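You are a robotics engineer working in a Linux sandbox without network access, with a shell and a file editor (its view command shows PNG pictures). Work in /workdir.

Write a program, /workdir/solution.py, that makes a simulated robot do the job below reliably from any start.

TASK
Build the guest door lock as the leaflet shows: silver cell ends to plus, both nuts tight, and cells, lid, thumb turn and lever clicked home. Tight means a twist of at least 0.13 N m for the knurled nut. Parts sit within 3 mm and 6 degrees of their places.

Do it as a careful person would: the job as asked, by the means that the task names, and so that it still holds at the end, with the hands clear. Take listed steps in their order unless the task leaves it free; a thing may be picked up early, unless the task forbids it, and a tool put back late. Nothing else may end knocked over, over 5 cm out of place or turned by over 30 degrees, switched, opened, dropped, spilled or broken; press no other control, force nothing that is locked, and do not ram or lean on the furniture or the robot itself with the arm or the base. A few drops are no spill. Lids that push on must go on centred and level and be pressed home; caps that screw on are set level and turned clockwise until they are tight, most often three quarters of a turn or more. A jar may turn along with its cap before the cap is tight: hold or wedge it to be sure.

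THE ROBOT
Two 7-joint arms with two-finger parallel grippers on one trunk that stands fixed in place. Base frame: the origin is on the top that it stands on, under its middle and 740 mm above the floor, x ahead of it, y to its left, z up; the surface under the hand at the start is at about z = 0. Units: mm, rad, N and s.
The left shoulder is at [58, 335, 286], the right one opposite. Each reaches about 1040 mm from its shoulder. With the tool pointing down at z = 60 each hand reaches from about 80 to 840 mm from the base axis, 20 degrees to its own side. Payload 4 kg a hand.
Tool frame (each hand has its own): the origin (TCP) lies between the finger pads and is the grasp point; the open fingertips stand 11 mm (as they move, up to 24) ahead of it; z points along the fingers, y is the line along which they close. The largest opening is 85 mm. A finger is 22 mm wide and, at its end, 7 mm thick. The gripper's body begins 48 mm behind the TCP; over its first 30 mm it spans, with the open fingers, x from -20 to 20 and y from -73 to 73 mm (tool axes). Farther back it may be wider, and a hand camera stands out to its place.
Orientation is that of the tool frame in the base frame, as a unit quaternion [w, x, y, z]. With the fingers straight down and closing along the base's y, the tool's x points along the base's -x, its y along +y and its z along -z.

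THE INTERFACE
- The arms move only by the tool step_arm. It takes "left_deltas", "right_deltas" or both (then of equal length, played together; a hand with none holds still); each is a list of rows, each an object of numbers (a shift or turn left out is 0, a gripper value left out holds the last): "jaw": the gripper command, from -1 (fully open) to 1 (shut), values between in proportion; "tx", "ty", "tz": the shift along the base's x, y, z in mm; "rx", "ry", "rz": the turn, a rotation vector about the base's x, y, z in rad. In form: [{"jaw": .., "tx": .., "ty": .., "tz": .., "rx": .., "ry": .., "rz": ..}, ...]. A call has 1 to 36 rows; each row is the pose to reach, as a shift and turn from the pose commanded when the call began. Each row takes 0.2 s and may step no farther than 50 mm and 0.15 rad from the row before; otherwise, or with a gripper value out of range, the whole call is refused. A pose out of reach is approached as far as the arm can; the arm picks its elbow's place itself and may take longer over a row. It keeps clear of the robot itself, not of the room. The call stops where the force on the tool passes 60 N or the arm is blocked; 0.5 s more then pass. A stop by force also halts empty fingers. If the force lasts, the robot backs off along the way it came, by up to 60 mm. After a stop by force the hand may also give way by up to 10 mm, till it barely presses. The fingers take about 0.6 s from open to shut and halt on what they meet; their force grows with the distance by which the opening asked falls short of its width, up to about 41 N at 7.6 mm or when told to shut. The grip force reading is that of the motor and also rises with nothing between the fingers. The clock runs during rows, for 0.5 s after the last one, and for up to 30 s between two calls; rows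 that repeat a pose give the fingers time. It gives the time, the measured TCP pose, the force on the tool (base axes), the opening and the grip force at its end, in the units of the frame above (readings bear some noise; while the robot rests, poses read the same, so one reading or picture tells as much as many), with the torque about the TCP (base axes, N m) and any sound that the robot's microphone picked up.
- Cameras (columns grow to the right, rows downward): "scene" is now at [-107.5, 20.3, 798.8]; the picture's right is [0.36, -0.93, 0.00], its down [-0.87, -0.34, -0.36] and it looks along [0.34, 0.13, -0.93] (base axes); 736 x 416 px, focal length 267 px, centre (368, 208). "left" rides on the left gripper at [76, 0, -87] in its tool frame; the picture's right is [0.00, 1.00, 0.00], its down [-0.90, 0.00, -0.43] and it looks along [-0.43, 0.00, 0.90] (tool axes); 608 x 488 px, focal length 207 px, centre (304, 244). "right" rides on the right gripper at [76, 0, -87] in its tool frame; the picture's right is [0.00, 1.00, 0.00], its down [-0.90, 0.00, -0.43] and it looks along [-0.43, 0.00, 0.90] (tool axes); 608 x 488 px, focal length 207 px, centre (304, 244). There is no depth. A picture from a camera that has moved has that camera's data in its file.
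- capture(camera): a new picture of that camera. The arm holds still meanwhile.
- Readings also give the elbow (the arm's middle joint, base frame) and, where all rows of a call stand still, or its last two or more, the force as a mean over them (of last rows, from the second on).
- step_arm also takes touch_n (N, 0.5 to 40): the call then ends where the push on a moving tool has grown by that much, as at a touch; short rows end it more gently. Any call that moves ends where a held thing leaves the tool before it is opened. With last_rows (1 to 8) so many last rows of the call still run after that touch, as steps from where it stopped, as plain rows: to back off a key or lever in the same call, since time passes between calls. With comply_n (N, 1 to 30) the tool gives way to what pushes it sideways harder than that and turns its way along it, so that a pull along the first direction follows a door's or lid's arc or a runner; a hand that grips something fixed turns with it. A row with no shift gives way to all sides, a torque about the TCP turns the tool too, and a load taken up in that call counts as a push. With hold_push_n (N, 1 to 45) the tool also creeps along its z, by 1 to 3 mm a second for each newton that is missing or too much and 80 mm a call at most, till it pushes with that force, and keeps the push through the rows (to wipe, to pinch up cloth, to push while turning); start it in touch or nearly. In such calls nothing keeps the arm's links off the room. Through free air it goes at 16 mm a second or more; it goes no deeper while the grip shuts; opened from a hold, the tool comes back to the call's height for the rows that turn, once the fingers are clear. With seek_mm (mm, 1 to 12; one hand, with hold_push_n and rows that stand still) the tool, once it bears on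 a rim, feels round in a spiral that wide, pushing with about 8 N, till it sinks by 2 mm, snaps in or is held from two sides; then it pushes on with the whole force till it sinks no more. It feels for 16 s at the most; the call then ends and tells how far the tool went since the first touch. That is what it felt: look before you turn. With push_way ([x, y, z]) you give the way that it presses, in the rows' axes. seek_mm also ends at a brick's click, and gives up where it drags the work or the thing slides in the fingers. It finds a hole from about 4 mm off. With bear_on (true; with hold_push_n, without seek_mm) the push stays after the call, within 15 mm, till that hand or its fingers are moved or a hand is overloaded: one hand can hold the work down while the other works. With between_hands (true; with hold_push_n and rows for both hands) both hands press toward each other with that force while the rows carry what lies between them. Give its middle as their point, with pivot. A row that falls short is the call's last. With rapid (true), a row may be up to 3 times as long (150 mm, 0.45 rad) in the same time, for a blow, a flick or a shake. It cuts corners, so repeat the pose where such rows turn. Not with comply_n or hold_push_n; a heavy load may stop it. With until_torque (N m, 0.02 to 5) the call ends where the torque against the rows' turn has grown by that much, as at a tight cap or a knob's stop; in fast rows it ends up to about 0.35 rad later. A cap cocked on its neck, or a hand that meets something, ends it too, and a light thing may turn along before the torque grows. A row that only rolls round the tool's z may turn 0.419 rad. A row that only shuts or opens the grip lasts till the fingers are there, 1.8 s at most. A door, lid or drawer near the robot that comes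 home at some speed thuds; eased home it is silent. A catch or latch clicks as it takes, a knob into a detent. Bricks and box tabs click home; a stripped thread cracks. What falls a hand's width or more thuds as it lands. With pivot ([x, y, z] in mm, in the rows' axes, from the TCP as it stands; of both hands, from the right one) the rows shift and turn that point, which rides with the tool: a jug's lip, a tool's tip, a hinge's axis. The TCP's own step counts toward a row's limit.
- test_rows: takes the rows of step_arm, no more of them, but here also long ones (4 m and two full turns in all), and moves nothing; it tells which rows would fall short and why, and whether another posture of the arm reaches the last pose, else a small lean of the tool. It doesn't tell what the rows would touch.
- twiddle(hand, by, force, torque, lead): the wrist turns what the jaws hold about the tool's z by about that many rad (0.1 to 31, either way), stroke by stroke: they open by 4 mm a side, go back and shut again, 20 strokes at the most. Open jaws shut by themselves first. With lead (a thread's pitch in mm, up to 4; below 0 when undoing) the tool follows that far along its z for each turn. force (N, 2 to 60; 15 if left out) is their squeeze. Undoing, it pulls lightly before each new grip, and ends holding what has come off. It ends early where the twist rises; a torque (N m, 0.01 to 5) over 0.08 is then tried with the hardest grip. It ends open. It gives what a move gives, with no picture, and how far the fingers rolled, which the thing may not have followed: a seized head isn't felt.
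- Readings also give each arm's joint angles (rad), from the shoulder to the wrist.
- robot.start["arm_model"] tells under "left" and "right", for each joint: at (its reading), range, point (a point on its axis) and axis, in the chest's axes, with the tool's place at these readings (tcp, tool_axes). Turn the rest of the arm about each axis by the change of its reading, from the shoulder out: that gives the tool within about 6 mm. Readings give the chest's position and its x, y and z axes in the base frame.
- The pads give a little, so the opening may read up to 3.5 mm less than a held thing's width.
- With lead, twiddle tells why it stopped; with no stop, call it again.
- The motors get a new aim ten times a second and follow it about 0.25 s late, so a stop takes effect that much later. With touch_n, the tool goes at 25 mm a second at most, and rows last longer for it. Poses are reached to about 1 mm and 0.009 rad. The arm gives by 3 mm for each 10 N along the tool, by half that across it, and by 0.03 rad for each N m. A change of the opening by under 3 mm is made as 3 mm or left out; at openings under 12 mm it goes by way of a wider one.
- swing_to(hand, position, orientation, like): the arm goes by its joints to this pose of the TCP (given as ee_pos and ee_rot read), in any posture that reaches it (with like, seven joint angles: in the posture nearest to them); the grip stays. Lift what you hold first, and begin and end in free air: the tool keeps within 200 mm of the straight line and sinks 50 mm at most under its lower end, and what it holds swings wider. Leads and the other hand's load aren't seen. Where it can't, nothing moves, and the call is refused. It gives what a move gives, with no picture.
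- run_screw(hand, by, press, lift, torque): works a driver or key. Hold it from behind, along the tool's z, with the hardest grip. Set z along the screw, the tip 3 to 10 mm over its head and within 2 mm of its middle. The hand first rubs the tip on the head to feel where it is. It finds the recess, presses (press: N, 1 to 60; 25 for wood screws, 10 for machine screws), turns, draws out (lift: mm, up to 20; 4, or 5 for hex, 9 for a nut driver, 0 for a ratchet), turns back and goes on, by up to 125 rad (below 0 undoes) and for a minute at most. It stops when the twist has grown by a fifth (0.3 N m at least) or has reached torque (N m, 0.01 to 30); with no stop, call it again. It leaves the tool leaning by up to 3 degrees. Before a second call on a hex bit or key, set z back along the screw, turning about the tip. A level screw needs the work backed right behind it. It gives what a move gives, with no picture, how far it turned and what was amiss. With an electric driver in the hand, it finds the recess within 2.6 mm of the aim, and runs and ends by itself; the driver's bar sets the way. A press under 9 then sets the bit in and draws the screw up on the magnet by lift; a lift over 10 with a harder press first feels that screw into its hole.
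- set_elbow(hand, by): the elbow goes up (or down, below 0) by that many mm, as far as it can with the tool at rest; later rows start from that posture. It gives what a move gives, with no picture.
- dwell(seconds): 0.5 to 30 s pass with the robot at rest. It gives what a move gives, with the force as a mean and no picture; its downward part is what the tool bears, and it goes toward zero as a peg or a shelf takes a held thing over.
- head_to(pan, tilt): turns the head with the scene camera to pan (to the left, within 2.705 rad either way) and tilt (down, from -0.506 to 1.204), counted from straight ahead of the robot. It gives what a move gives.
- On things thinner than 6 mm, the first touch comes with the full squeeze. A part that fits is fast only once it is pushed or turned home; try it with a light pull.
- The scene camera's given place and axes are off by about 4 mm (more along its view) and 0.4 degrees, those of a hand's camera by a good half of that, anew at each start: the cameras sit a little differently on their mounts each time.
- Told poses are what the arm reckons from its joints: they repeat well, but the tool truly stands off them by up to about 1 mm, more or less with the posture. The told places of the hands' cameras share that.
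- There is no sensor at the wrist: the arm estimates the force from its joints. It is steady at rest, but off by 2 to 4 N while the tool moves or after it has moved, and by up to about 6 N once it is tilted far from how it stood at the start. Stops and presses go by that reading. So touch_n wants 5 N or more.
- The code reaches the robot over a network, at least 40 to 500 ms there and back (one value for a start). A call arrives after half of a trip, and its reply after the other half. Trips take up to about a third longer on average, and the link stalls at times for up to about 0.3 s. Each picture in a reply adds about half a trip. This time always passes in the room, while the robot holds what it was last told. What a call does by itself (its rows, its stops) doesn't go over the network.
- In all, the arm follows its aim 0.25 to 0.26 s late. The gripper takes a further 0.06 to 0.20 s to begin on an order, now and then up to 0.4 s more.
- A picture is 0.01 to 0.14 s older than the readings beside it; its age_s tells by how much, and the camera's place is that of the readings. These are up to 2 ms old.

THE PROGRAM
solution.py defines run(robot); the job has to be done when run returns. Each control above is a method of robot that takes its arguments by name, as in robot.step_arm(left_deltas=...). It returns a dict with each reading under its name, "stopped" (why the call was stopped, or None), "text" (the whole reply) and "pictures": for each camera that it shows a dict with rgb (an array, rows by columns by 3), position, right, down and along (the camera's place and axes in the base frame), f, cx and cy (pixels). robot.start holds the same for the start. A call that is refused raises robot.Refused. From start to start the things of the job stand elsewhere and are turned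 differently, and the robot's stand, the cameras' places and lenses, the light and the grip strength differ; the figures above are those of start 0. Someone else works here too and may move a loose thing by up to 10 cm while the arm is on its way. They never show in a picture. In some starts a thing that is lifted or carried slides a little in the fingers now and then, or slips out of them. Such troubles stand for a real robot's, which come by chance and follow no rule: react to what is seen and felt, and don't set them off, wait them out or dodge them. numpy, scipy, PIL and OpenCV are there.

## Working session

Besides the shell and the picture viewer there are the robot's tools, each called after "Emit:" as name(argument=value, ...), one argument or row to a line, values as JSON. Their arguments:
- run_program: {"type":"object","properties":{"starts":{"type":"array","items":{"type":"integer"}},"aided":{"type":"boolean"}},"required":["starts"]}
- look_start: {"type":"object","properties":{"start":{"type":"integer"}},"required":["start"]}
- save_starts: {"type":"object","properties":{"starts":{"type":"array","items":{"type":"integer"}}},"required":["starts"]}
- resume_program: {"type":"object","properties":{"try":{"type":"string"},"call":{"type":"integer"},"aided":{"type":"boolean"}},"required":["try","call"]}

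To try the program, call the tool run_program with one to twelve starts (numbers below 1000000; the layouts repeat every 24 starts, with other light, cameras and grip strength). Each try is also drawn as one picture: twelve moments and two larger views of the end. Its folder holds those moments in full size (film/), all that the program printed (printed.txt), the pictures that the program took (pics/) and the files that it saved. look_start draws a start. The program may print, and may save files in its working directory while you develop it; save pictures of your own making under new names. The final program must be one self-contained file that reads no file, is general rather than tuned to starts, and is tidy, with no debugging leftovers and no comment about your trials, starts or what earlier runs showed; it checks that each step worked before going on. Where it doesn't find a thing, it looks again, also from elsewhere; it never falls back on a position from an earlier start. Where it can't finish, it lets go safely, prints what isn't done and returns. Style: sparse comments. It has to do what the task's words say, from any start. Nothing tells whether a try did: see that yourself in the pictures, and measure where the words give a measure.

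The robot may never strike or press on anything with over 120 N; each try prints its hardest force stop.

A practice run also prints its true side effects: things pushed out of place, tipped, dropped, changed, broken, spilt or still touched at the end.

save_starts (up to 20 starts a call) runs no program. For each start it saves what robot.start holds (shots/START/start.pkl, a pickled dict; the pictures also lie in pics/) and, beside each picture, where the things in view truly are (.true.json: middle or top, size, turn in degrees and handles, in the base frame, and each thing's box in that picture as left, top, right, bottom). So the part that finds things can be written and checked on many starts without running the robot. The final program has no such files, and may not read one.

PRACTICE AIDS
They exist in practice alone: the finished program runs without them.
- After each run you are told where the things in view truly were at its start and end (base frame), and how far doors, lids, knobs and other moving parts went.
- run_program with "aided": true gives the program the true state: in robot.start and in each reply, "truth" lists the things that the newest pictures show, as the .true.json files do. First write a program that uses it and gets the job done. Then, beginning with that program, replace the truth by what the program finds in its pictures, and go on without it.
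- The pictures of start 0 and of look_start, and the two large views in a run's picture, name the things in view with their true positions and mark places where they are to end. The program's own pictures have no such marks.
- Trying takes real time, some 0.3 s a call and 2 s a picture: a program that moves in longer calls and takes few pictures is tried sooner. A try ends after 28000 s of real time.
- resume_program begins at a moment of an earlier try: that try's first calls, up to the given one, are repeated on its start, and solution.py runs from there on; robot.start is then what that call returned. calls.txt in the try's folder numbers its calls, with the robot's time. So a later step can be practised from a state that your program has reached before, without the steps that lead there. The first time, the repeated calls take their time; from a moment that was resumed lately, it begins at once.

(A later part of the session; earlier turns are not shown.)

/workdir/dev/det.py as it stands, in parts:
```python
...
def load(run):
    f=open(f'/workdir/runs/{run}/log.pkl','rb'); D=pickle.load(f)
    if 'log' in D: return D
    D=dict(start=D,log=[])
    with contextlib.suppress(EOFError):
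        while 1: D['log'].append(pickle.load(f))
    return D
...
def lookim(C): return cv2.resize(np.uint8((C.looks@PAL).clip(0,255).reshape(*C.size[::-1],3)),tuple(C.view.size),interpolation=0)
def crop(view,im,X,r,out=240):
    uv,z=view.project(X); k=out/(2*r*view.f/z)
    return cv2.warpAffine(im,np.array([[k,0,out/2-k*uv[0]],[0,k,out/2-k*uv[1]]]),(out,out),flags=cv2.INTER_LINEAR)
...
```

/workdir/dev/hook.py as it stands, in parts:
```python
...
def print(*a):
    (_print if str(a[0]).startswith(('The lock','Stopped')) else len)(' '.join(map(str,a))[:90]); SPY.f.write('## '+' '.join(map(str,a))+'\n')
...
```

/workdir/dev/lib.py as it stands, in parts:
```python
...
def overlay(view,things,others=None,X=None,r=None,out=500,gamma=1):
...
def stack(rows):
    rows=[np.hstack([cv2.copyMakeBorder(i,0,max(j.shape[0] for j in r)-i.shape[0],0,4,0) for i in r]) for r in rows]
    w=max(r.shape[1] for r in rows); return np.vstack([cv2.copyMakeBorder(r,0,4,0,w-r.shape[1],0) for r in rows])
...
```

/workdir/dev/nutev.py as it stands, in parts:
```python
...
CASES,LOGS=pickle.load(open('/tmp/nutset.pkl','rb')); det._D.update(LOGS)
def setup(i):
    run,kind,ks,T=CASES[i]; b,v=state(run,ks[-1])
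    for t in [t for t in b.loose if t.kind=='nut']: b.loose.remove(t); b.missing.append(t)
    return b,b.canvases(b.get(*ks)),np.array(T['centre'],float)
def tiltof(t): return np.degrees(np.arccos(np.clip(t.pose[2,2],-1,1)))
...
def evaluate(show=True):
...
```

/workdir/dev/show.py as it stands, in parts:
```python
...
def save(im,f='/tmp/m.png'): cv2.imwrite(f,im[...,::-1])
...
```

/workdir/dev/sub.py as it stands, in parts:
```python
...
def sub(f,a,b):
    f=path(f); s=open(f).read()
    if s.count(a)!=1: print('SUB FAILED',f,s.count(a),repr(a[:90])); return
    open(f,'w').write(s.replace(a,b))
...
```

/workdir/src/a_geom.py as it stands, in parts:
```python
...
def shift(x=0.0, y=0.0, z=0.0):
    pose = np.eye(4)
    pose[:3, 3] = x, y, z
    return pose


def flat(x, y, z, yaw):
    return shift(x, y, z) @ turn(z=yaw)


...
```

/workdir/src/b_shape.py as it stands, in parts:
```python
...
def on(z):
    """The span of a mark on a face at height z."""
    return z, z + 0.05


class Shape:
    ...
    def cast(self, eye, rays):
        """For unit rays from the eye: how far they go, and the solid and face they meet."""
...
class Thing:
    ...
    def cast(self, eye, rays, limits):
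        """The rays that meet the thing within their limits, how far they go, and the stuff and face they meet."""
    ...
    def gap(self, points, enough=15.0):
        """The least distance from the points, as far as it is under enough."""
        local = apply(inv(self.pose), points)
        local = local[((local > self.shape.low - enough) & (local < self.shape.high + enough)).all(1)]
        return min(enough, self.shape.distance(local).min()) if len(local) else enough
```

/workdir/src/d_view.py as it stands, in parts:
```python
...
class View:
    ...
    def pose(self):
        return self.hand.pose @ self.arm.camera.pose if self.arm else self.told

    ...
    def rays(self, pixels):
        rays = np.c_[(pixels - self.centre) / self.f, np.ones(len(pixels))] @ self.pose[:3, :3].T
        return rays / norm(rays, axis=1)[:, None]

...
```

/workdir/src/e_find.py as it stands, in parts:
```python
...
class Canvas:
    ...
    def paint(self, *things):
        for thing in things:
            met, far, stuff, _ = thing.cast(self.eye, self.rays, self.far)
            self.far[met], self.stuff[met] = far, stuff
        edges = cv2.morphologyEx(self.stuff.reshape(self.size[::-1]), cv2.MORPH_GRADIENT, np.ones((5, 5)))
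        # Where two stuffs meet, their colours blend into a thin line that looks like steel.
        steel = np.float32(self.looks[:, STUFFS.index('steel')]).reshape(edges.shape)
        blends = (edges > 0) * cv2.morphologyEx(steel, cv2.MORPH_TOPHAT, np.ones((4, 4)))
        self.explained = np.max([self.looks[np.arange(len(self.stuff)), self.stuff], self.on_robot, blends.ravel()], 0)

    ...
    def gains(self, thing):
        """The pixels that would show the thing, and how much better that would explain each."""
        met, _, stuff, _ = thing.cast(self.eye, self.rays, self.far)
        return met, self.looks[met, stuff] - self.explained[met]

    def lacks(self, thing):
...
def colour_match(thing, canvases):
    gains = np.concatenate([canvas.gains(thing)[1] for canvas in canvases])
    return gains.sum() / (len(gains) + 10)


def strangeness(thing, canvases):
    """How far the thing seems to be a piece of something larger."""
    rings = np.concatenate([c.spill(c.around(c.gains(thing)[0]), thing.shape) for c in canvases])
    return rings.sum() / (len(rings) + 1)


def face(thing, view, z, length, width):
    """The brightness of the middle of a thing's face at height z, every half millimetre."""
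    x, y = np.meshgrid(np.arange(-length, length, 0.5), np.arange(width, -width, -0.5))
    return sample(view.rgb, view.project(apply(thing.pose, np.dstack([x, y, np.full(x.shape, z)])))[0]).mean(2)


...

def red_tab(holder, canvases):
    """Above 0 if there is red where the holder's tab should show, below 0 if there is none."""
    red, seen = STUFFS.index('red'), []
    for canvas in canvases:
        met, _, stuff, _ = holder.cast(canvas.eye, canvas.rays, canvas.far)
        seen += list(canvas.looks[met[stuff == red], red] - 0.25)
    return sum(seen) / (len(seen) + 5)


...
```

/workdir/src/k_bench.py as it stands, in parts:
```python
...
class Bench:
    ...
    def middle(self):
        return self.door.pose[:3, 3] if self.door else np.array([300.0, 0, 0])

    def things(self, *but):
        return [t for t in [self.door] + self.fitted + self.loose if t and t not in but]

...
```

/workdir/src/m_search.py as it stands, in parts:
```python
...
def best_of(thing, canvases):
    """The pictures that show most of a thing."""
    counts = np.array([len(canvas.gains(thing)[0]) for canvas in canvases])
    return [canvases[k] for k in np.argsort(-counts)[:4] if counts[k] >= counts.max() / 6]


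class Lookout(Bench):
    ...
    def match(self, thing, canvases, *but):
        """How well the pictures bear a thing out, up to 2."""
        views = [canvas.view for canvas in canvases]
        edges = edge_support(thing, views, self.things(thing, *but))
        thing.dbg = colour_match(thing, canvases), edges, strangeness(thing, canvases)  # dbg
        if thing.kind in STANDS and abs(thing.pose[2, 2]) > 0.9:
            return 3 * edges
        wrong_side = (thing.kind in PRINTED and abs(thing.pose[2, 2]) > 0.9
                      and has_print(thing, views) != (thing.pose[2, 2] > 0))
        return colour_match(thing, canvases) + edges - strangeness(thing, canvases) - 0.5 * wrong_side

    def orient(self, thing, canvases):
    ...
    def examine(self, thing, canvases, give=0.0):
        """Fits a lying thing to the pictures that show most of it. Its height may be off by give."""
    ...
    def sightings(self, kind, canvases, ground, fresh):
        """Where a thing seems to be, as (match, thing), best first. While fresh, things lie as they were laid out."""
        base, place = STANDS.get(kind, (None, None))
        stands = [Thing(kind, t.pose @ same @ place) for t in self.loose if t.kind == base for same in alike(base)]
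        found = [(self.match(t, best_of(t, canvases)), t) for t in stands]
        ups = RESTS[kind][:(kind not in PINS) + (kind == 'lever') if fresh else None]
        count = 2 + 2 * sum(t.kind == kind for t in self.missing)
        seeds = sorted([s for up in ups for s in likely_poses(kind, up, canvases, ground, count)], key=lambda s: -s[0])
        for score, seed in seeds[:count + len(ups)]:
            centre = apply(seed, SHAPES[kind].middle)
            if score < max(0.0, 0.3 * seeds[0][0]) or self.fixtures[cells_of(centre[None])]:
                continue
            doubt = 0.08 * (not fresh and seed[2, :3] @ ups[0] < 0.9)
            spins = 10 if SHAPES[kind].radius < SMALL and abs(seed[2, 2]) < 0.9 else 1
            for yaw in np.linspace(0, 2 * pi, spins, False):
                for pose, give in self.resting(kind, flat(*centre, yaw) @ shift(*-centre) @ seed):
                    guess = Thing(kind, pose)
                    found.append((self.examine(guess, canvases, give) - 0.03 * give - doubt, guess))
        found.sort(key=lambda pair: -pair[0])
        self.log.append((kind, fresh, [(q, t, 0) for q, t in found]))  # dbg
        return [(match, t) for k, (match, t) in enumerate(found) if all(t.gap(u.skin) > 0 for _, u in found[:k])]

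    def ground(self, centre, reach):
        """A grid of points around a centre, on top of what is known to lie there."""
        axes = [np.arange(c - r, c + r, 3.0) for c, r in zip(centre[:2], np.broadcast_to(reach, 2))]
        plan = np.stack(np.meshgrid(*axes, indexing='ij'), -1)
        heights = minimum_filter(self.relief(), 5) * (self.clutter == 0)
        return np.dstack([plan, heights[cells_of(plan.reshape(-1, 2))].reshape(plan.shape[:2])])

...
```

```bash
cd /workdir; cat src/h_plan.py; cat dev/det.py
```

```text
# ---------------------------------------------------------------- grips

# A way to hold a part: the tool's pose in the part's frame.
Grip = namedtuple('Grip', 'tool width cost')
# A grip at one place, for one arm. The part's pose there is the like-looking one that the grip is meant for.
Way = namedtuple('Way', 'cost arm grip part tool opening joints')


def pinch(x, y, z, width, depth, cost=0.0, frame=np.eye(4)):
    """Grips that close along the frame's y on a point, with the fingertips about depth past it."""
    return [Grip(shift(x, y, z) @ frame @ turn(y=pitch) @ DOWN @ turn(z=flip)
                 @ shift(slide, 0, depth - less - tip_reach(width)), width, cost + 0.6 * less + 0.04 * slide ** 2)
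            for pitch in radians(range(-180, 180, 15)) for flip in (0, pi)
            for less in np.linspace(0, min(depth - 1.5, 5), 3) for slide in (0, -4, 4, -7, 7)]


def by_corners(z, width):
    """Grips with the corners of the fingertips, for a pin that lies flat."""
    return [Grip(shift(1.3 - width / 2, 0, z) @ turn(y=pi / 4) @ DOWN @ shift(x=-11) @ turn(z=flip)
                 @ shift(z=-tip_reach(width)), width, 1) for flip in (0, pi)]


ACROSS, FLATWISE = turn(z=pi / 2), turn(x=pi / 2)
GRIPS = {
    'cassette': pinch(0, 0, 9, 40, 3.8),
    'board': pinch(0, 0, 8.5, 17.8, 4, frame=ACROSS) + pinch(0, 0, 9.5, 19.6, 3, 0.7)
    + pinch(0, 0, 0.7, 44, 6, 6, ACROSS) + pinch(0, 0, 0.7, 42, 6, 6),
    'spindle': pinch(0, 0, 60, 8, 10) + by_corners(58, 8) + pinch(0, 0, 35, 8, 2.4, 4),
    'tailpiece': pinch(0, 0, 47, 6, 9) + by_corners(46, 6) + pinch(0, 0, 28, 6, 1.6, 4),
    'holder': [g for x in (0, -18, 18, -35, 35) for g in pinch(2.5 + x, 0, 8.5, 44, 3.5, abs(x) / 15)]
    + [g for x in (-30, 35) for g in pinch(x, 0, 5.7, 11.4, 2, 2, FLATWISE)],
    'cell': [g for x in (0, -10, 10) for g in pinch(x, 0, 7, 14, 3, abs(x) / 10)]
    + pinch(0, 0, 7, 50, 4.5, 2, ACROSS) + [g for s in SIGNS for g in pinch(0, 0, 7, 51.5, 4.5, 5, turn(z=s * 1.3))],
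    'cover': [g for x in (0, -25, 25, -50, 50, -68, 68, -82, 82) for g in pinch(x, 0, 15, 56, 9, (x / 25) ** 2)]
    + [g for x in (-45, 45) for g in pinch(x, 0, 13, 26, 2, 2, FLATWISE)],
    'nut': pinch(0, 0, 7, 17.6, 4.5),
    'lid': [g for x in (0, -20, 20, -40, 40) for g in pinch(x, 0, 15, 56, 9, abs(x) / 15)]
    + [g for x in (-40, 40) for g in pinch(x, 0, 13, 26, 2, 2, FLATWISE)],
    'thumb turn': pinch(0, 0, 14, 12.2, 6) + pinch(0, 0, 14, 34, 6, 2, ACROSS),
    'lever': [g for y in (28, 42, 80) for g in pinch(0, y, 38.7, 18.4, 7, (y - 28) / 12, ACROSS)]
    + [g for y in (45, 75, 90) for g in pinch(0, y, 38.5, 12.5, 7, y / 60, FLATWISE)]
    + pinch(0, 0, 13, 25.6, 8, 3),
}


def attitude(grip):
    return tuple(grip.tool[:3, :3].round(1).flat)


def tilt_cost(tool):
    return 7 * lean(tool) ** 2


class Station:
    """A pose at which a part is to be taken or left. With wind_back, the wrist should have room to screw it down."""

    def __init__(self, bench, part, pose, spares, most_lean=0.9, either_way=True, wind_back=False):
        self.bench, self.part, self.spares = bench, part, spares
        self.poses = pose @ np.array(alike(part.kind) if either_way else [np.eye(4)])
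        self.most_lean, self.wind_back = most_lean, wind_back
        self.found, self.crowded = {}, {}

    def upright(self, grip):
        """The part's poses for which the tool points well down and closes about level."""
        tools = self.poses @ grip.tool
        good = (-tools[:, 2, 2] > np.cos(self.most_lean)) & (np.abs(tools[:, 2, 1]) < 0.25)
        good &= tools[:, 2] @ [0, 0, tip_reach(grip.width), 1] - 11 * np.abs(tools[:, 2, 0]) > 1
        return [(k, self.poses[k], tools[k]) for k in np.flatnonzero(good)]

    def least(self, grip):
        return min((tilt_cost(tool) for *_, tool in self.upright(grip)), default=np.inf)

    def ways(self, arm, grip):
        key = arm.side, id(grip)
        if key not in self.found:
            self.found[key] = []
            for k, pose, tool in self.upright(grip):
                joints, cost = arm.posture(aloft(tool), tool)
                if joints is None or self.bench.shunned(arm, tool):
                    continue
                if (k, id(grip)) not in self.crowded:
                    self.crowded[k, id(grip)] = self.room(tool, grip)
                crowding, opening = self.crowded[k, id(grip)]
                if crowding < np.inf:
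                    cost += crowding + tilt_cost(tool) + self.wind_back * max(0, arm.sign * joints[6] + 1)
                    self.found[key].append(Way(cost, arm, grip, pose, tool, opening, joints))
        return self.found[key]

    def room(self, tool, grip):
        """The opening for which the fingers have most room, after its cost."""
        crowding = lambda opening: self.bench.crowding(tool, opening, self.part)
        shut, openings = crowding(grip.width), [min(85.0, grip.width + spare) for spare in self.spares]
        if shut == np.inf or self.part.shape.distance(apply(grip.tool, gripper(openings[-1]).skin)).min() < 0:
            return np.inf, None
        return min((max(shut, crowding(opening)) + n, opening) for n, opening in enumerate(openings))


def best_ways(arms, grips, *stations, count=1, limit=np.inf):
    """The cheapest ways through all the stations with one grip, as (cost, ways)."""
    found = []
    bounds = [(grip.cost + sum(s.least(grip) for s in stations), grip) for grip in grips]
    for bound, grip in sorted(bounds, key=lambda pair: pair[0]):
        if bound >= (found[count - 1][0] if len(found) >= count else limit):
            break
        for arm in arms:
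            if all(station.ways(arm, grip) for station in stations):
                for ways in itertools.product(*[station.ways(arm, grip) for station in stations]):
                    rolls = np.abs(np.diff([arm.joints[6]] + [way.joints[6] for way in ways]))
                    cost = grip.cost + 0.7 * arm.parked + sum(way.cost for way in ways) + 0.15 * rolls.sum()
                    if cost < limit:
                        found.append((cost, ways))
        found = sorted(found, key=lambda pair: pair[0])[:count]
    return found


def plan_handover(arms, grips, source, target):
    """Ways to take a part with one arm and leave it with the other, and its pose in the air between."""
    best = np.inf, None
    for giver, taker in (arms, arms[::-1]):
        takes, leaves = best_ways([giver], grips, source, count=30), best_ways([taker], grips, target, count=10)
        pairs = [(a + b, first, second) for a, (first,) in takes for b, (second,) in leaves]
        for cost, first, second in sorted(pairs, key=lambda pair: pair[0]):
            if cost >= best[0]:
                break
            hands = [Thing('hand', w.grip.tool, gripper(min(85.0, w.grip.width + 24))) for w in (first, second)]
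            if hands[0].gap(hands[1].skin, 30) < 28:
                continue
            down = unit((first.grip.tool + second.grip.tool)[:3, 2] - 0.01 * first.grip.tool[:3, 0])
            level = turn(*Rotation.align_vectors([-UP], [down])[0].as_rotvec())
            for yaw in np.linspace(-pi, pi, 24, False):
                air = flat(400, 0, 250, yaw) @ level @ shift(*-(first.grip.tool + second.grip.tool)[:3, 3] / 2)
                postures = [w.arm.posture(air @ w.grip.tool) for w in (first, second)]
                total = cost + sum(p[1] for p in postures)
                if total < np.inf:
                    links = [along_links(w.arm.chain(p[0])[0])[:-4] for w, p in zip((first, second), postures)]
                    total += 2 + 2 * giver.sign * (air @ first.grip.tool)[1, 2]
                    if total < best[0] and cdist(*links).min() > 150:
                        best = total, (first, air, second)
    return best


def releases(part, grip):
    """Poses over the origin in which to let go of a part, as (cost, that pose, the one that it falls into)."""
    hand = apply(grip.tool, gripper(min(85.0, round(grip.width) + 8.0)).skin)
    poses = np.array([[turn(y=pitch + off) @ DOWN @ inv(grip.tool) for off in (0, -0.27, 0.27)]
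                      for pitch in radians(range(-75, 76, 15))])
    for held, ups in zip(poses[:, 0], tipped(part.kind, poses[..., 2, :3])):
        if (ups @ ups[0]).min() > 0.8:
            points = apply(held, part.shape.skin)
            drop = max(0.5, 2.5 + points[:, 2].min() - apply(held, hand)[:, 2].min())
            held = shift(*-points.mean(0)[:2], drop - points[:, 2].min()) @ held
            rest = settled(part.kind, held, ups[0])
            yield 0.3 * drop + 3 * angle_between(held, rest) + 10 * lean(rest @ DOWN), held, rest


def lay_downs(bench, part, takes, limit=np.inf):
    """Ways to leave a part on a free spot after one of these (cost, arm, grip), as (cost, way, how it then lies)."""
    groups, found, spots = {}, [], bench.free_spots(part)
    for before, arm, grip in takes:
        for cost, held, rest in releases(part, grip):
            entry = before + cost + tilt_cost(held @ grip.tool), before + cost, arm, grip, held, rest
            groups.setdefault((arm, round(rest[2, 2])), []).append(entry)
    entries = [entry for group in groups.values() for entry in sorted(group, key=lambda entry: entry[0])[:4]]
    for bound, cost, arm, grip, held, rest in sorted(entries, key=lambda entry: entry[0]):
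        for (x, y), yaw in itertools.product(spots, np.arange(8) * pi / 4) if bound < limit else []:
            place = flat(x, y, 0, yaw)
            if arm.reaches(place @ held @ grip.tool) and bench.has_room(part, place @ rest):
                for way in Station(bench, part, place @ held, (8,), 1.35, either_way=False).ways(arm, grip):
                    found.append((cost + way.cost, way, place @ rest))
                    limit = min(limit, cost + way.cost + 6)
    return sorted(found, key=lambda entry: entry[0])


def plan_detour(bench, grips, source, target, limit):
    """Ways to lay a part down elsewhere, or another way up, so that it is easier to fit from there."""
    part, arms, takes = source.part, bench.arms, {}
    for _, group in itertools.groupby(sorted(grips, key=attitude), attitude):
        group = list(group)
        for arm in arms:
            takes.update({(arm, id(way.grip)): (cost, way) for cost, (way,) in best_ways([arm], group, source, limit=limit)})
    best = limit, None
    for cost, way, rest in lay_downs(bench, part, [(cost, way.arm, way.grip) for cost, way in takes.values()], limit)[:40]:
        if cost < best[0] and (norm((rest - part.pose)[:2, 3]) > 40 or angle_between(rest, part.pose) > 0.3):
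            onward = best_ways(arms, grips, Station(bench, part, rest, (14,)), target, limit=min(12, best[0] - cost))
            # Short of a straight way on, a place that both arms reach is best.
            farthest = max(norm(rest[:2, 3] - arm.shoulder[:2]) for arm in arms)
            cost += onward[0][0] if onward else 8 + farthest / 100 + 4 * (abs(rest[2, 2] - part.pose[2, 2]) < 0.2)
            best = min(best, (cost, (takes[way.arm, id(way.grip)][1], rest, way)), key=lambda pair: pair[0])
    return best


def plan_drag(bench, part):
    """Ways for the shut fingertips on top of a part that is hemmed in, before and after they draw it into the open."""
    points, around = part.skin, bench.things(part) + [bench.body]
    gaps = lambda step: np.array([min(t.gap(points + f * step, 30) for t in around) for f in np.linspace(0, 1, 9)])
    steps = [apply(turn(z=yaw_of(part.pose) + yaw), 45 * X) for yaw in np.arange(0, 2 * pi, pi / (1 if part.kind == 'cell' else 8))]
    merits = [(gaps(step), step) for step in steps if not bench.clutter[cells_of(points + step)].any()]
    merits = [(room.mean() + room[-1], step) for room, step in merits if room.min() > min(room[0], 1.5) - 0.5]
    tops, found = points[points[:, 2] > points[:, 2].max() - 2.5], []
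    for merit, step in sorted(merits, key=lambda pair: -pair[0])[:3]:
        for spot, yaw, arm in itertools.product(tops[::len(tops) // 15 + 1], np.arange(12) * pi / 6, bench.arms):
            first = flat(*spot[:2] + step[:2] / 9, points[:, 2].max() + tip_reach(0), yaw) @ DOWN
            tools = first, shift(*step) @ first
            joints, cost = arm.posture(aloft(first), *tools)
            if joints is not None and not bench.shunned(arm, first):
                cost += sum(bench.crowding(tool, 0, part) for tool in tools) + norm(spot - part.middle) / 15 - merit / 10
                grip = Grip(inv(part.pose) @ first, 0, 0)
                found.append((cost, [Way(cost, arm, grip, tool @ inv(grip.tool), tool, 0, joints) for tool in tools]))
    return min((pair for pair in found if pair[0] < np.inf), key=lambda pair: pair[0], default=(np.inf, None))
from lib import *
import io,contextlib,os
DOORS={0:(295,50),1:(295,-50),2:(295,-350),3:(295,-50),4:(245,0),5:(245,-200),6:(295,-250),7:(245,-100),8:(245,-300),9:(295,-150),10:(295,-350),11:(295,-250)}
exec(open('/workdir/dev/aid.py').read().split('def _find_door')[0])
def load(run):
    f=open(f'/workdir/runs/{run}/log.pkl','rb'); D=pickle.load(f)
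    if 'log' in D: return D
    D=dict(start=D,log=[])
    with contextlib.suppress(EOFError):
        while 1: D['log'].append(pickle.load(f))
    return D
def views_of(b,L):
    V=[]
    for l in L:
        a=[a for a in b.arms if a.side==l['h']]; b.reading=l['last']
        v=View(l['pic'],b,a[0] if a else None); v.truth=l['truth']; v.tag=l['tag']; V.append(v)
    return V
def surveyed(run):
    D=load(run); b=Job(SimpleNamespace(start=D['start'])); s=int(run.split('start')[1])%24
    L=D['log'][:1]+[l for l in D['log'][:18] if l['h']!='scene'][:16]; V=views_of(b,L); b.scene=V[0]; V=V[1:]
    c=f'/workdir/runs/{run}/cal.pkl'
    if os.path.exists(c):
        d,cams,hands=pickle.load(open(c,'rb')); b.door=Thing('door',d)
        for a,p in zip(b.arms,cams): a.camera.pose=p
        for v,p in zip(V,hands): v.hand.pose=p
    else:
        b.door=Thing('door',deg(*DOORS[s],-90)); b.calibrate(V)
        pickle.dump((b.door.pose,[a.camera.pose for a in b.arms],[v.hand.pose for v in V]),open(c,'wb'))
    seen=[]
    for l in L[::-1]:
        for t in l['truth'] or []:
            if not any(u['name']==t['name'] and (t['name'] not in('lock cell','knurled nut') or norm(np.subtract(u['centre'],t['centre']))<10) for u in seen): seen.append(t)
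    b.truth=seen
    return b,V
def true_things(run,b,V):
    c=f'/workdir/runs/{run}/true.pkl'
    if os.path.exists(c): return sum([[Thing('rest',p)] if k=='cell rest' else [Thing('rest',p@turn(z=pi/2)),Thing('prop',p@turn(z=pi/2)@STANDS['prop'][1])] if k=='lever rest' else [Thing(k,p)] for k,p in pickle.load(open(c,'rb'))],[])
    T=[th for th in (from_truth(t,V) for t in b.truth if t['name']!='leaflet') if th]
    for t in T:
        if t.kind=='lever rest': t.pose=t.pose@turn(z=0)
        vs=sorted(V,key=lambda v:norm(v.pose[:3,3]-t.middle))[:5]
        k=.15 if t.kind=='lever' else .002
        fit([t],vs,T+[b.door],[play(t,shift(*t.middle),(1,1,.3 if k<.1 else 3),(k,k,.02))])
    pickle.dump([(t.kind,t.pose) for t in T],open(c,'wb')); return T
PAL=np.array([[200,230,255],[160,40,20],[230,140,60],[230,220,0],[0,200,0],[0,60,255],[255,0,0],[120,120,120],[-40,-40,-40],[-80,-80,-80],[100,100,100]],float)
def lookim(C): return cv2.resize(np.uint8((C.looks@PAL).clip(0,255).reshape(*C.size[::-1],3)),tuple(C.view.size),interpolation=0)
def crop(view,im,X,r,out=240):
    uv,z=view.project(X); k=out/(2*r*view.f/z)
    return cv2.warpAffine(im,np.array([[k,0,out/2-k*uv[0]],[0,k,out/2-k*uv[1]]]),(out,out),flags=cv2.INTER_LINEAR)
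def peek(s,kinds,n=3,found=False):
    run=f'016_start{s}' if s<48 else f'017_start{s}'; b,V=surveyed(run); T=true_things(run,b,V); C=b.canvases(V); R=[]
    F=[Thing(k,p) for k,p in pickle.load(open(f'/tmp/found_{s}.pkl','rb'))]
    for kind in kinds:
        kind,i=(kind,0) if isinstance(kind,str) else kind
        t=[u for u in T if u.kind==kind][i]; row=[]; r=t.shape.radius*1.3+20
        for c in best_of(t,C)[:n]: row+=[overlay(c.view,[u for u in F if u.kind==kind] if found else [],F,t.middle,r,240),crop(c.view,lookim(c),t.middle,r)]
        R.append(row)
    return R
def run_of(s): return s if '_' in str(s) else f'016_start{s}' if int(s)<48 else f'017_start{s}'
ALLS=[*range(24,36),48,49,50,51,52,53,54,56,57,58,59]

_D={}
def state(run,k):
    """job as it was at capture #k, the view, and all views"""
    if run not in _D: _D[run]=load(run)
    D=_D[run]; l=D['log'][k]; j=l['job']; b=Job(SimpleNamespace(start=D['start'])); b.door=Thing('door',j['door'])
    b.fitted,b.loose,b.missing=([Thing(*t) for t in j[n]] for n in('fitted','loose','missing')); b.clutter=j['clutter'].astype(float); b.fixtures=j['fixtures']
    for a,(c,ld,h,p) in zip(b.arms,j['arms']): a.camera.pose,a.load,a.hold,a.parked=c,None if ld is None else b.loose[ld],h,p
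    b.get=lambda *ks:views_of(b,[D['log'][i] for i in ks])
    return b,b.get(k)[0]
def truths(v,kind): return [(t['centre'],t['yaw'],t['tilt'],t['foot_top_z']) for t in v.truth or [] if NAMES.get(t['name'])==kind]
```

```bash
cd /workdir; export OMP_NUM_THREADS=1; mkdir -p old/src9 && cp src/*.py old/src9/; cat dev/sub.py; cat dev/p; cat dev/lib.py | head -30; cat dev/nutset.py
```

```text
import glob
def path(f): return f if f.startswith('/') else glob.glob(f'/workdir/src/{f}_*.py')[0]
def sub(f,a,b):
    f=path(f); s=open(f).read()
    if s.count(a)!=1: print('SUB FAILED',f,s.count(a),repr(a[:90])); return
    open(f,'w').write(s.replace(a,b))
def put(f,first,nxt,text):
    """replace from first up to (not including) nxt"""
    f=path(f); s=open(f).read()
    try: a=s.index(first); b=s.index(nxt,a+5) if nxt else len(s)
    except ValueError: print('PUT FAILED',f,first,nxt); return
    open(f,'w').write(s[:a]+text+s[b:])
#!/bin/bash
# run a snippet from stdin with lib loaded
cd /workdir/dev; { echo "from lib import *"; cat; } > /workdir/dev/_snip$$.py; python3 _snip$$.py; rm _snip$$.py
import glob, sys, pickle, json
sys.path.insert(0,'/workdir/dev')
for _f in sorted(glob.glob('/workdir/src/*.py')):
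    exec(compile(open(_f).read(),_f,'exec'))
from show import mont, save
trace=print
SPY=SimpleNamespace(off=lambda p:'')
Lookout.log=[]
np.set_printoptions(precision=2,suppress=True,linewidth=170)
def quat(q,p):
    T=np.eye(4); T[:3,:3]=Rotation.from_quat([*q[1:],q[0]]).as_matrix(); T[:3,3]=p; return T
class FakeArm:
    def __init__(s): s.camera=SimpleNamespace(pose=MOUNT.copy()); s.opening=85.1
    mount=property(lambda s:s.camera.pose,lambda s,v:setattr(s.camera,'pose',v))
def overlay(view,things,others=None,X=None,r=None,out=500,gamma=1):
    if X is None: X=things[0].middle; r=r or things[0].shape.radius*1.15
    uv,z=view.project(X); k=out/(2*r*view.f/z)
    M=np.array([[k,0,out/2-k*uv[0]],[0,k,out/2-k*uv[1]]])
    im=cv2.warpAffine((255*(view.rgb/255)**gamma).astype('u1'),M,(out,out),flags=cv2.INTER_CUBIC)
    for t in things:
        o=Outline(t,view,others if others is not None else things)
        if not len(o.points): continue
        p=view.project(apply(t.pose,o.points))[0]@M[:,:2].T+M[:,2]
        for q,w in zip(p,o.weight): cv2.circle(im,(int(q[0]*8),int(q[1]*8)),7,(255,0,255) if w>.3 else (0,255,255),-1,cv2.LINE_AA,3)
    return im
def metrology(thing,views,others=[],free=True,cam=False,fingers=0,sig=1.0,lock=(),reaches=(5,4,3,2,2,1.5,1.5,1.5,1.5),vs=(.3,.001),pose_sig=(50,50,1e-3,1e-5,1e-5,1)):
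    """fit pose, solids' spans, camera mount and small per-view offsets"""
    sh=thing.shape; n=len(sh.solids); lo0,hi0=sh.lo.copy(),sh.hi.copy(); arm=views[0].arm
    base=[v.hand.pose.copy() for v in views]; pose0=thing.pose.copy()
    N=12+6*n+6*len(views)
# builds /tmp/nutset.pkl : list of (run,state k,[view ks],truth) with light logs
from det import *
import det,re
out=[]; logs={}
for s in (240,241,242,243,244,245,247):
    run=f'028_start{s}'; D=load(run); L=D['log']; caps=[]; seen=False; cnt={}
    for line in open(f'/workdir/runs/{run}/trace.txt'):
        m=re.search(r'capture \w+ #(\d+)',line)
        if m: caps.append(int(m.group(1))); continue
        if 'UPSET' in line: seen=True
        if not seen: continue
        kind='pair' if '  found nut' in line else 'four' if '  closer' in line else 'one' if 'confirm nut' in line else None
        if line.startswith('## look all over') and prev.startswith('## look near'): kind='pair'
        if line.startswith('##'): prev=line
        if not kind: continue
        ks=caps[-{'pair':2,'four':4,'one':1}[kind]:]
        cam=np.array(L[ks[-1]]['pic']['position'])
        T=[t for t in L[ks[-1]]['truth'] if t['name']=='knurled nut' and norm(cam[:2]-t['centre'][:2])<150 and all(kd!='nut' or norm(p[:2,3]-t['centre'][:2])>10 for kd,p in L[ks[-1]]['job']['fitted'])]
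        if not T: continue
        key=(kind,tuple(np.round(np.array(T[0]['centre'])/6)),round(T[0]['tilt']/30)); cnt[key]=cnt.get(key,0)+1
        if cnt[key]>2: continue
        out.append((run,kind,ks,T[0]))
    need={k for r,_,ks,_ in out if r==run for k in ks}
    logs[run]=dict(start=D['start'],log={k:L[k] for k in need})
pickle.dump((out,logs),open('/tmp/nutset.pkl','wb')); print(len(out),[sum(o[1]==k for o in out) for k in('pair','four','one')])
```

```bash
cd /workdir/dev; export OMP_NUM_THREADS=1; ./p <<'EOF'
from sub import *
sub('e','''        met, _, stuff, _ = thing.cast(self.eye, self.rays, self.far)
        return met, self.looks[met, stuff] - self.explained[met]
''','''        met, far, stuff, _ = thing.cast(self.eye, self.rays, self.far)
        gains = self.looks[met, stuff] - self.explained[met]
        if thing.kind == 'nut':  # Its flanks mirror what it lies on.
            gains = gains[(self.eye[2] + far * self.rays[met, 2] > thing.middle[2] + 4) | (gains > 0)]
        return met, gains
''')
sub('m','''                    found.append((self.examine(guess, canvases, give) - 0.03 * give - doubt, guess))
''','''                    match = self.examine(guess, canvases, give) - 0.03 * give - doubt
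                    sunk = 0 if fresh else -min(t.gap(guess.skin) for t in self.things())
                    found.append((match - 0.1 * np.clip(sunk - 1.5, 0, 3), guess))
''')
EOF
./p <<'EOF'
from nutev import *
R=evaluate(); pickle.dump(R,open('/tmp/R1.pkl','wb'))
EOF
```

```text
10 240 four [245.0, -46.0, 68.0] 0 good 1.20 near 0.92 far 1.44
24 242 one [402.0, -689.0, 8.0] 90 good 1.03 near 1.11 far -1.00
28 242 pair [295.0, -404.0, 86.0] 91 good 0.71 near 0.50 far 0.68
29 242 four [295.0, -404.0, 86.0] 91 good -1.00 near -1.00 far 0.57
30 242 pair [295.0, -404.0, 86.0] 91 good -1.00 near -1.00 far 0.63
31 242 four [295.0, -404.0, 86.0] 91 good 0.65 near 0.59 far 0.33
39 244 pair [302.0, -514.0, 8.0] 90 good 1.32 near 1.34 far -1.00
41 244 one [302.0, -514.0, 8.0] 90 good 1.22 near 1.29 far -1.00
42 244 one [302.0, -514.0, 8.0] 90 good 1.13 near 1.22 far -1.00
47 244 pair [198.0, -65.0, 69.0] 90 good 0.67 near 0.77 far -1.00
49 244 one [198.0, -65.0, 69.0] 90 good -1.00 near 0.61 far 0.29
56 244 one [396.0, -68.0, 7.0] 180 good 1.36 near 1.14 far 0.53
59 244 one [400.0, -62.0, 8.0] 90 good 0.89 near 0.95 far -1.00
63 245 four [443.0, -338.0, 8.0] 90 good 1.03 near 1.10 far -1.00
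64 245 one [443.0, -338.0, 8.0] 90 good 0.99 near 1.13 far 0.36
68 245 one [263.0, -163.0, 95.0] 90 good -1.00 near -1.00 far 0.76
72 245 pair [527.0, -38.0, 8.0] 90 good 0.99 near 1.01 far -1.00
74 245 one [527.0, -38.0, 8.0] 90 good -1.00 near -1.00 far -1.00
75 245 one [527.0, -38.0, 8.0] 90 good -1.00 near -1.00 far -1.00
81 245 one [286.0, -118.0, 68.0] 180 good 1.07 near 1.15 far 0.75
82 245 one [286.0, -118.0, 68.0] 180 good -1.00 near 0.89 far 0.59
85 247 pair [178.0, -47.0, 8.0] 91 good 0.56 near 0.56 far 0.08
86 247 pair [178.0, -47.0, 8.0] 91 good 0.47 near 0.59 far 0.14
87 247 four [178.0, -47.0, 8.0] 91 good 0.72 near 0.66 far -0.30
88 247 four [178.0, -47.0, 8.0] 91 good 0.66 near 0.64 far -0.23
pair 30 right 25 >0.7 26 far>0.5 2 margin 0.102
four 31 right 28 >0.7 28 far>0.5 2 margin 0.146
one 28 right 17 >0.7 23 far>0.5 4 margin 0.053
233 s
```

```bash
cd /workdir/dev; export OMP_NUM_THREADS=1; ./p <<'EOF'
from nutev import *
rows=[]
for i in (28,39,47,63,85,74):
    b,C,X0=setup(i); Lookout.log.clear(); r=b.sightings('nut',C,b.ground(X0,120),False); F=Lookout.log[-1][2]
    print(i,X0,[(round(q,2),t.middle.round(),round(tiltof(t)),np.round(t.dbg,2)) for q,t,_ in F[:3]])
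    t=F[0][1] if F and norm(F[0][1].middle-X0)<25 else Thing('nut',shift(*X0-[0,0,6.6]))
    row=[]
    for c in best_of(t,C)[:2]: row+=[overlay(c.view,[],b.things(),X0,30,220),overlay(c.view,[t],b.things(),X0,30,220),crop(c.view,lookim(c),X0,30,220)]
    rows.append(row)
save(stack(rows))
EOF
```

```text
28 [ 295. -404.   86.] [(np.float64(0.71), array([ 295., -404.,   88.]), 90, array([0.21, 0.65, 0.06])), (np.float64(0.7), array([ 295., -404.,   88.]), 90, array([0.18, 0.66, 0.06])), (np.float64(0.68), array([ 406., -373.,    8.]), 90, array([0.4 , 0.41, 0.05]))]
39 [ 302. -514.    8.] [(np.float64(1.34), array([ 302., -513.,    7.]), 0, array([0.83, 0.52, 0.01])), (np.float64(1.32), array([ 301., -514.,    8.]), 90, array([0.85, 0.56, 0.01])), (np.float64(1.3), array([ 301., -514.,    8.]), 90, array([0.85, 0.54, 0.01]))]
47 [198. -65.  69.] [(np.float64(0.77), array([197., -65.,  67.]), 0, array([0.38, 0.45, 0.06])), (np.float64(0.7), array([197., -65.,  67.]), 0, array([0.38, 0.45, 0.06])), (np.float64(0.67), array([196., -65.,  68.]), 90, array([0.42, 0.35, 0.03]))]
63 [ 443. -338.    8.] [(np.float64(1.1), array([ 446., -336.,    7.]), 0, array([0.71, 0.38, 0.  ])), (np.float64(1.03), array([ 446., -336.,    7.]), 0, array([0.72, 0.39, 0.  ])), (np.float64(1.03), array([ 445., -336.,    8.]), 90, array([0.75, 0.36, 0.  ]))]
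85 [178. -47.   8.] [(np.float64(0.56), array([181., -45.,   8.]), 90, array([0.27, 0.64, 0.26])), (np.float64(0.56), array([181., -45.,   8.]), 90, array([0.28, 0.62, 0.26])), (np.float64(0.52), array([180., -48.,   7.]), 0, array([0.34, 0.44, 0.26]))]
74 [527. -38.   8.] []
```

View /tmp/m.png

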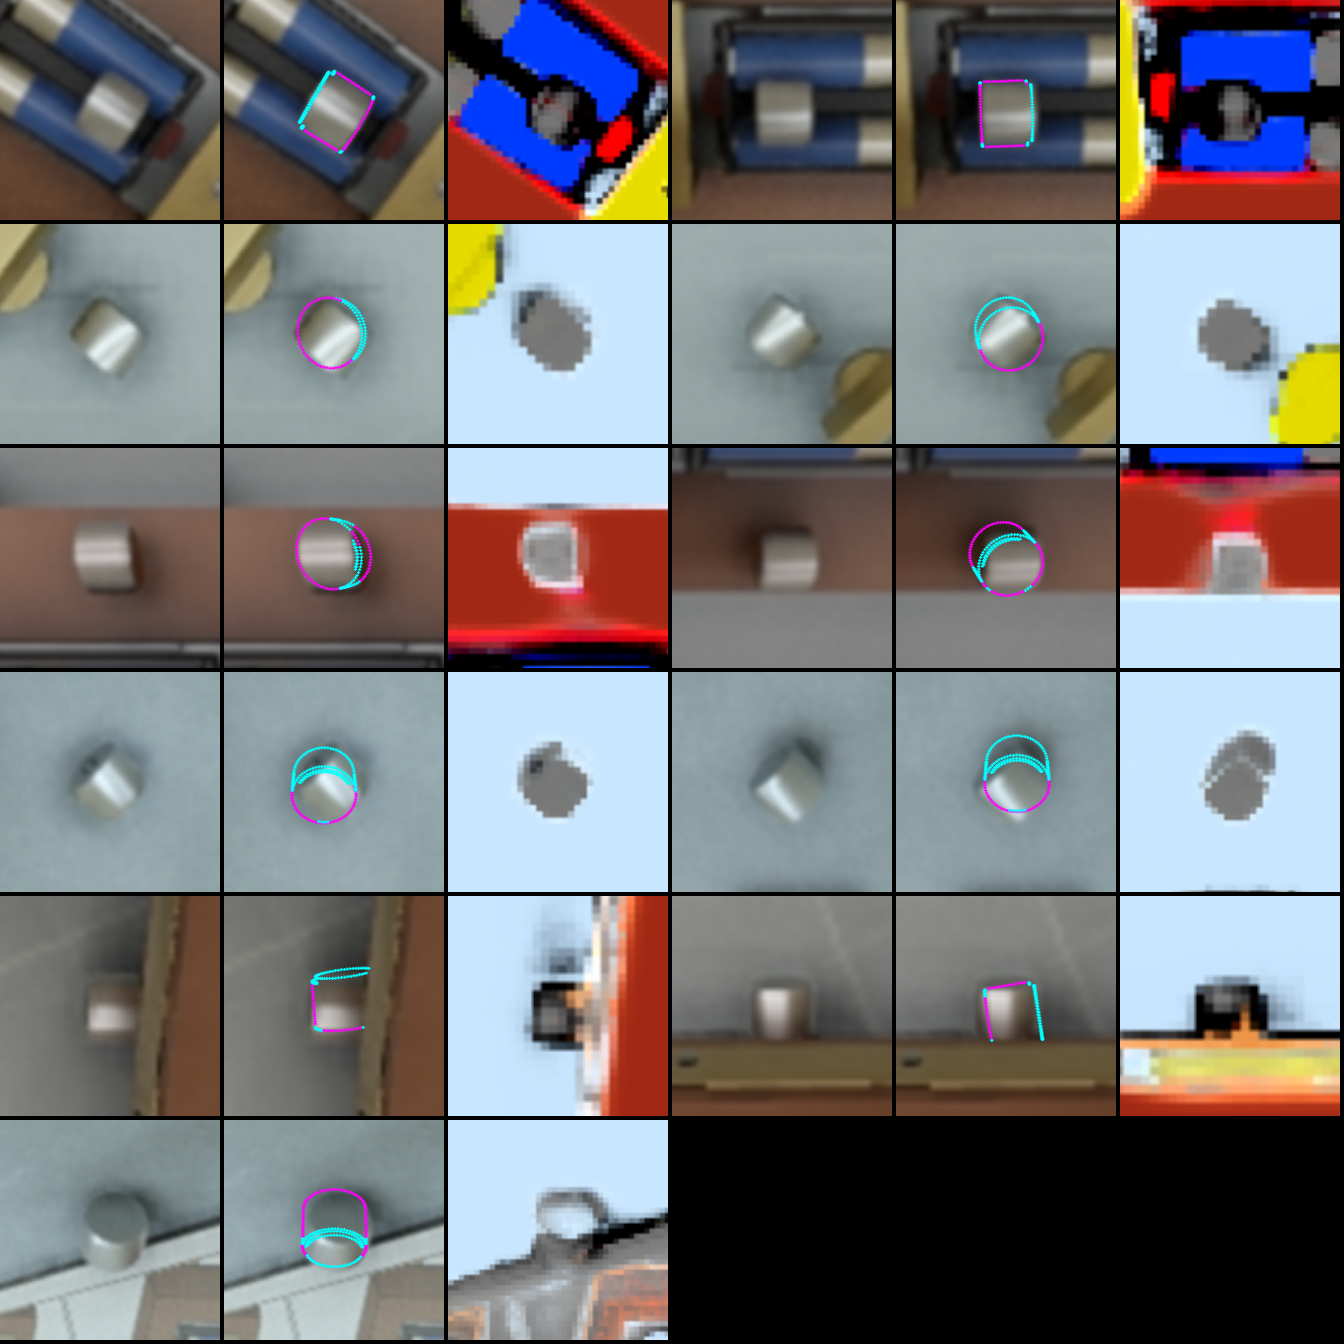

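```bash
cd /workdir/dev; export OMP_NUM_THREADS=1; ./p <<'EOF'
from sub import *
sub('e','''def red_tab(''','''def streak(nut, views):
    """How plainly a streak of light runs along a nut that lies on its side."""
    along = Thing('nut', flat(*nut.middle, np.arctan2(*nut.pose[1::-1, 2])))
    patches = np.log([face(along, view, 7, 4, 6) + 10 for view in views])
    return np.clip(np.mean(patches.mean(2).std(1) - 2 * patches.mean(1).std(1)), 0, 0.2)


def red_tab(''')
sub('m','''        return colour_match(thing, canvases) + edges - strangeness(thing, canvases) - 0.5 * wrong_side
''','''        if thing.kind == 'nut' and abs(thing.pose[2, 2]) < 0.5:
            edges += 2 * streak(thing, views)
        return colour_match(thing, canvases) + edges - strangeness(thing, canvases) - 0.5 * wrong_side
''')
EOF
./p <<'EOF'
from nutev import *
R=evaluate(); pickle.dump(R,open('/tmp/R2.pkl','wb'))
EOF
```

```text
6 240 pair [449.0, 26.0, 7.0] 0 good 1.07 near 1.19 far -1.00
8 240 one [449.0, 26.0, 7.0] 0 good 1.32 near 1.42 far -1.00
10 240 four [245.0, -46.0, 68.0] 0 good 1.20 near 0.99 far 1.44
15 241 pair [403.0, -408.0, 7.0] 0 good 1.37 near 1.45 far -1.00
20 241 one [337.0, -121.0, 68.0] 0 good 1.14 near 1.35 far 0.58
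21 241 one [337.0, -121.0, 68.0] 0 good 1.06 near 1.37 far -1.00
22 242 pair [402.0, -689.0, 8.0] 90 good 1.47 near 1.47 far -1.00
25 242 pair [350.0, -760.0, 7.0] 0 good 1.28 near 1.35 far -1.00
28 242 pair [295.0, -404.0, 86.0] 91 good 0.91 near 0.50 far 1.02
29 242 four [295.0, -404.0, 86.0] 91 good -1.00 near -1.00 far 0.71
30 242 pair [295.0, -404.0, 86.0] 91 good -1.00 near -1.00 far 1.03
31 242 four [295.0, -404.0, 86.0] 91 good 0.98 near 0.92 far 0.52
35 243 pair [355.0, -76.0, 69.0] 90 good 1.29 near 0.90 far 0.76
45 244 one [445.0, 95.0, 7.0] 0 good 1.46 near 1.53 far -1.00
49 244 one [198.0, -65.0, 69.0] 90 good -1.00 near 0.61 far 0.29
56 244 one [396.0, -68.0, 7.0] 180 good 1.36 near 1.14 far 0.56
60 244 pair [404.0, -161.0, 7.0] 0 good 1.26 near 1.27 far -1.00
64 245 one [443.0, -338.0, 8.0] 90 good 0.99 near 1.29 far 0.36
68 245 one [263.0, -163.0, 95.0] 90 good -1.00 near -1.00 far 0.77
69 245 pair [484.0, 72.0, 7.0] 0 good 1.29 near 1.38 far -1.00
71 245 one [484.0, 72.0, 7.0] 0 good 1.06 near 0.99 far 0.51
74 245 one [527.0, -38.0, 8.0] 90 good -1.00 near -1.00 far -1.00
75 245 one [527.0, -38.0, 8.0] 90 good -1.00 near -1.00 far -1.00
76 245 pair [510.0, 117.0, 7.0] 0 good 1.30 near 1.37 far -1.00
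81 245 one [286.0, -118.0, 68.0] 180 good 1.07 near 1.15 far 1.01
82 245 one [286.0, -118.0, 68.0] 180 good -1.00 near 1.18 far 0.99
85 247 pair [178.0, -47.0, 8.0] 91 good 0.56 near 0.56 far 0.14
86 247 pair [178.0, -47.0, 8.0] 91 good 0.63 near 0.59 far 0.14
87 247 four [178.0, -47.0, 8.0] 91 good 0.72 near 0.66 far -0.26
pair 30 right 22 >0.7 27 far>0.5 3 margin 0.103
four 31 right 29 >0.7 30 far>0.5 3 margin 0.171
one 28 right 17 >0.7 23 far>0.5 6 margin 0.051
228 s
```

```bash
cd /workdir/dev; export OMP_NUM_THREADS=1; ./p <<'EOF'
from sub import *
sub('m','''        if thing.kind == 'nut' and abs(thing.pose[2, 2]) < 0.5:
            edges += 2 * streak(thing, views)
''','')
EOF
cat > nutf.py <<'EOF'
from nutev import *
def feats(i):
    run,kind,ks,T=CASES[i]; b,C,X0=setup(i); Lookout.log.clear()
    b.sightings('nut',C,b.ground(X0,120),False); F=Lookout.log[-1][2]; out=[]
    for q,t,_ in F:
        V=[c.view for c in best_of(t,C)]
        along=Thing('nut',flat(*t.middle,np.arctan2(*t.pose[1::-1,2])))
        side=abs(t.pose[2,2])<.5
        P=np.log([face(along,v,7 if side else 6.65,7,7)+10 for v in V])
        good=norm((t.middle-X0)*[1,1,.7])<3.5 and abs(tiltof(t)-T['tilt'])<35
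        out.append(dict(q=q,good=good,d=norm(t.middle-X0),side=side,tilt=tiltof(t),P=P,dbg=t.dbg,pose=t.pose))
    return out
if __name__=='__main__':
    with mp.Pool(2) as p: R=p.map(feats,range(len(CASES)),1)
    pickle.dump((R,[(c[0],c[1],c[3]) for c in CASES]),open('/tmp/nutf.pkl','wb'))
EOF
python3 nutf.py; ./p <<'EOF'
R,Cs=pickle.load(open('/tmp/nutf.pkl','rb'))
rows=[[],[],[],[]]
for F,c in zip(R,Cs):
    for k,(good,side) in enumerate(((1,1),(0,1),(1,0),(0,0))):
        f=[f for f in F if f['good']==good and f['side']==side and f['q']>0.5]
        if f: P=f[0]['P'][0]; rows[k].append(cv2.resize(np.uint8(np.clip(128+200*(P-np.median(P)),0,255)),(56,56)))
im=[]
for r in rows:
    r=r[:48]; r+=[np.zeros((56,56),'u1')]*(48-len(r))
    im+=[np.hstack([np.pad(x,1) for x in r[k:k+24]]) for k in (0,24)]+[np.full((10,58*24),255,'u1')]
cv2.imwrite('/tmp/m.png',np.vstack(im))
EOF
```

```text
(no output)
```

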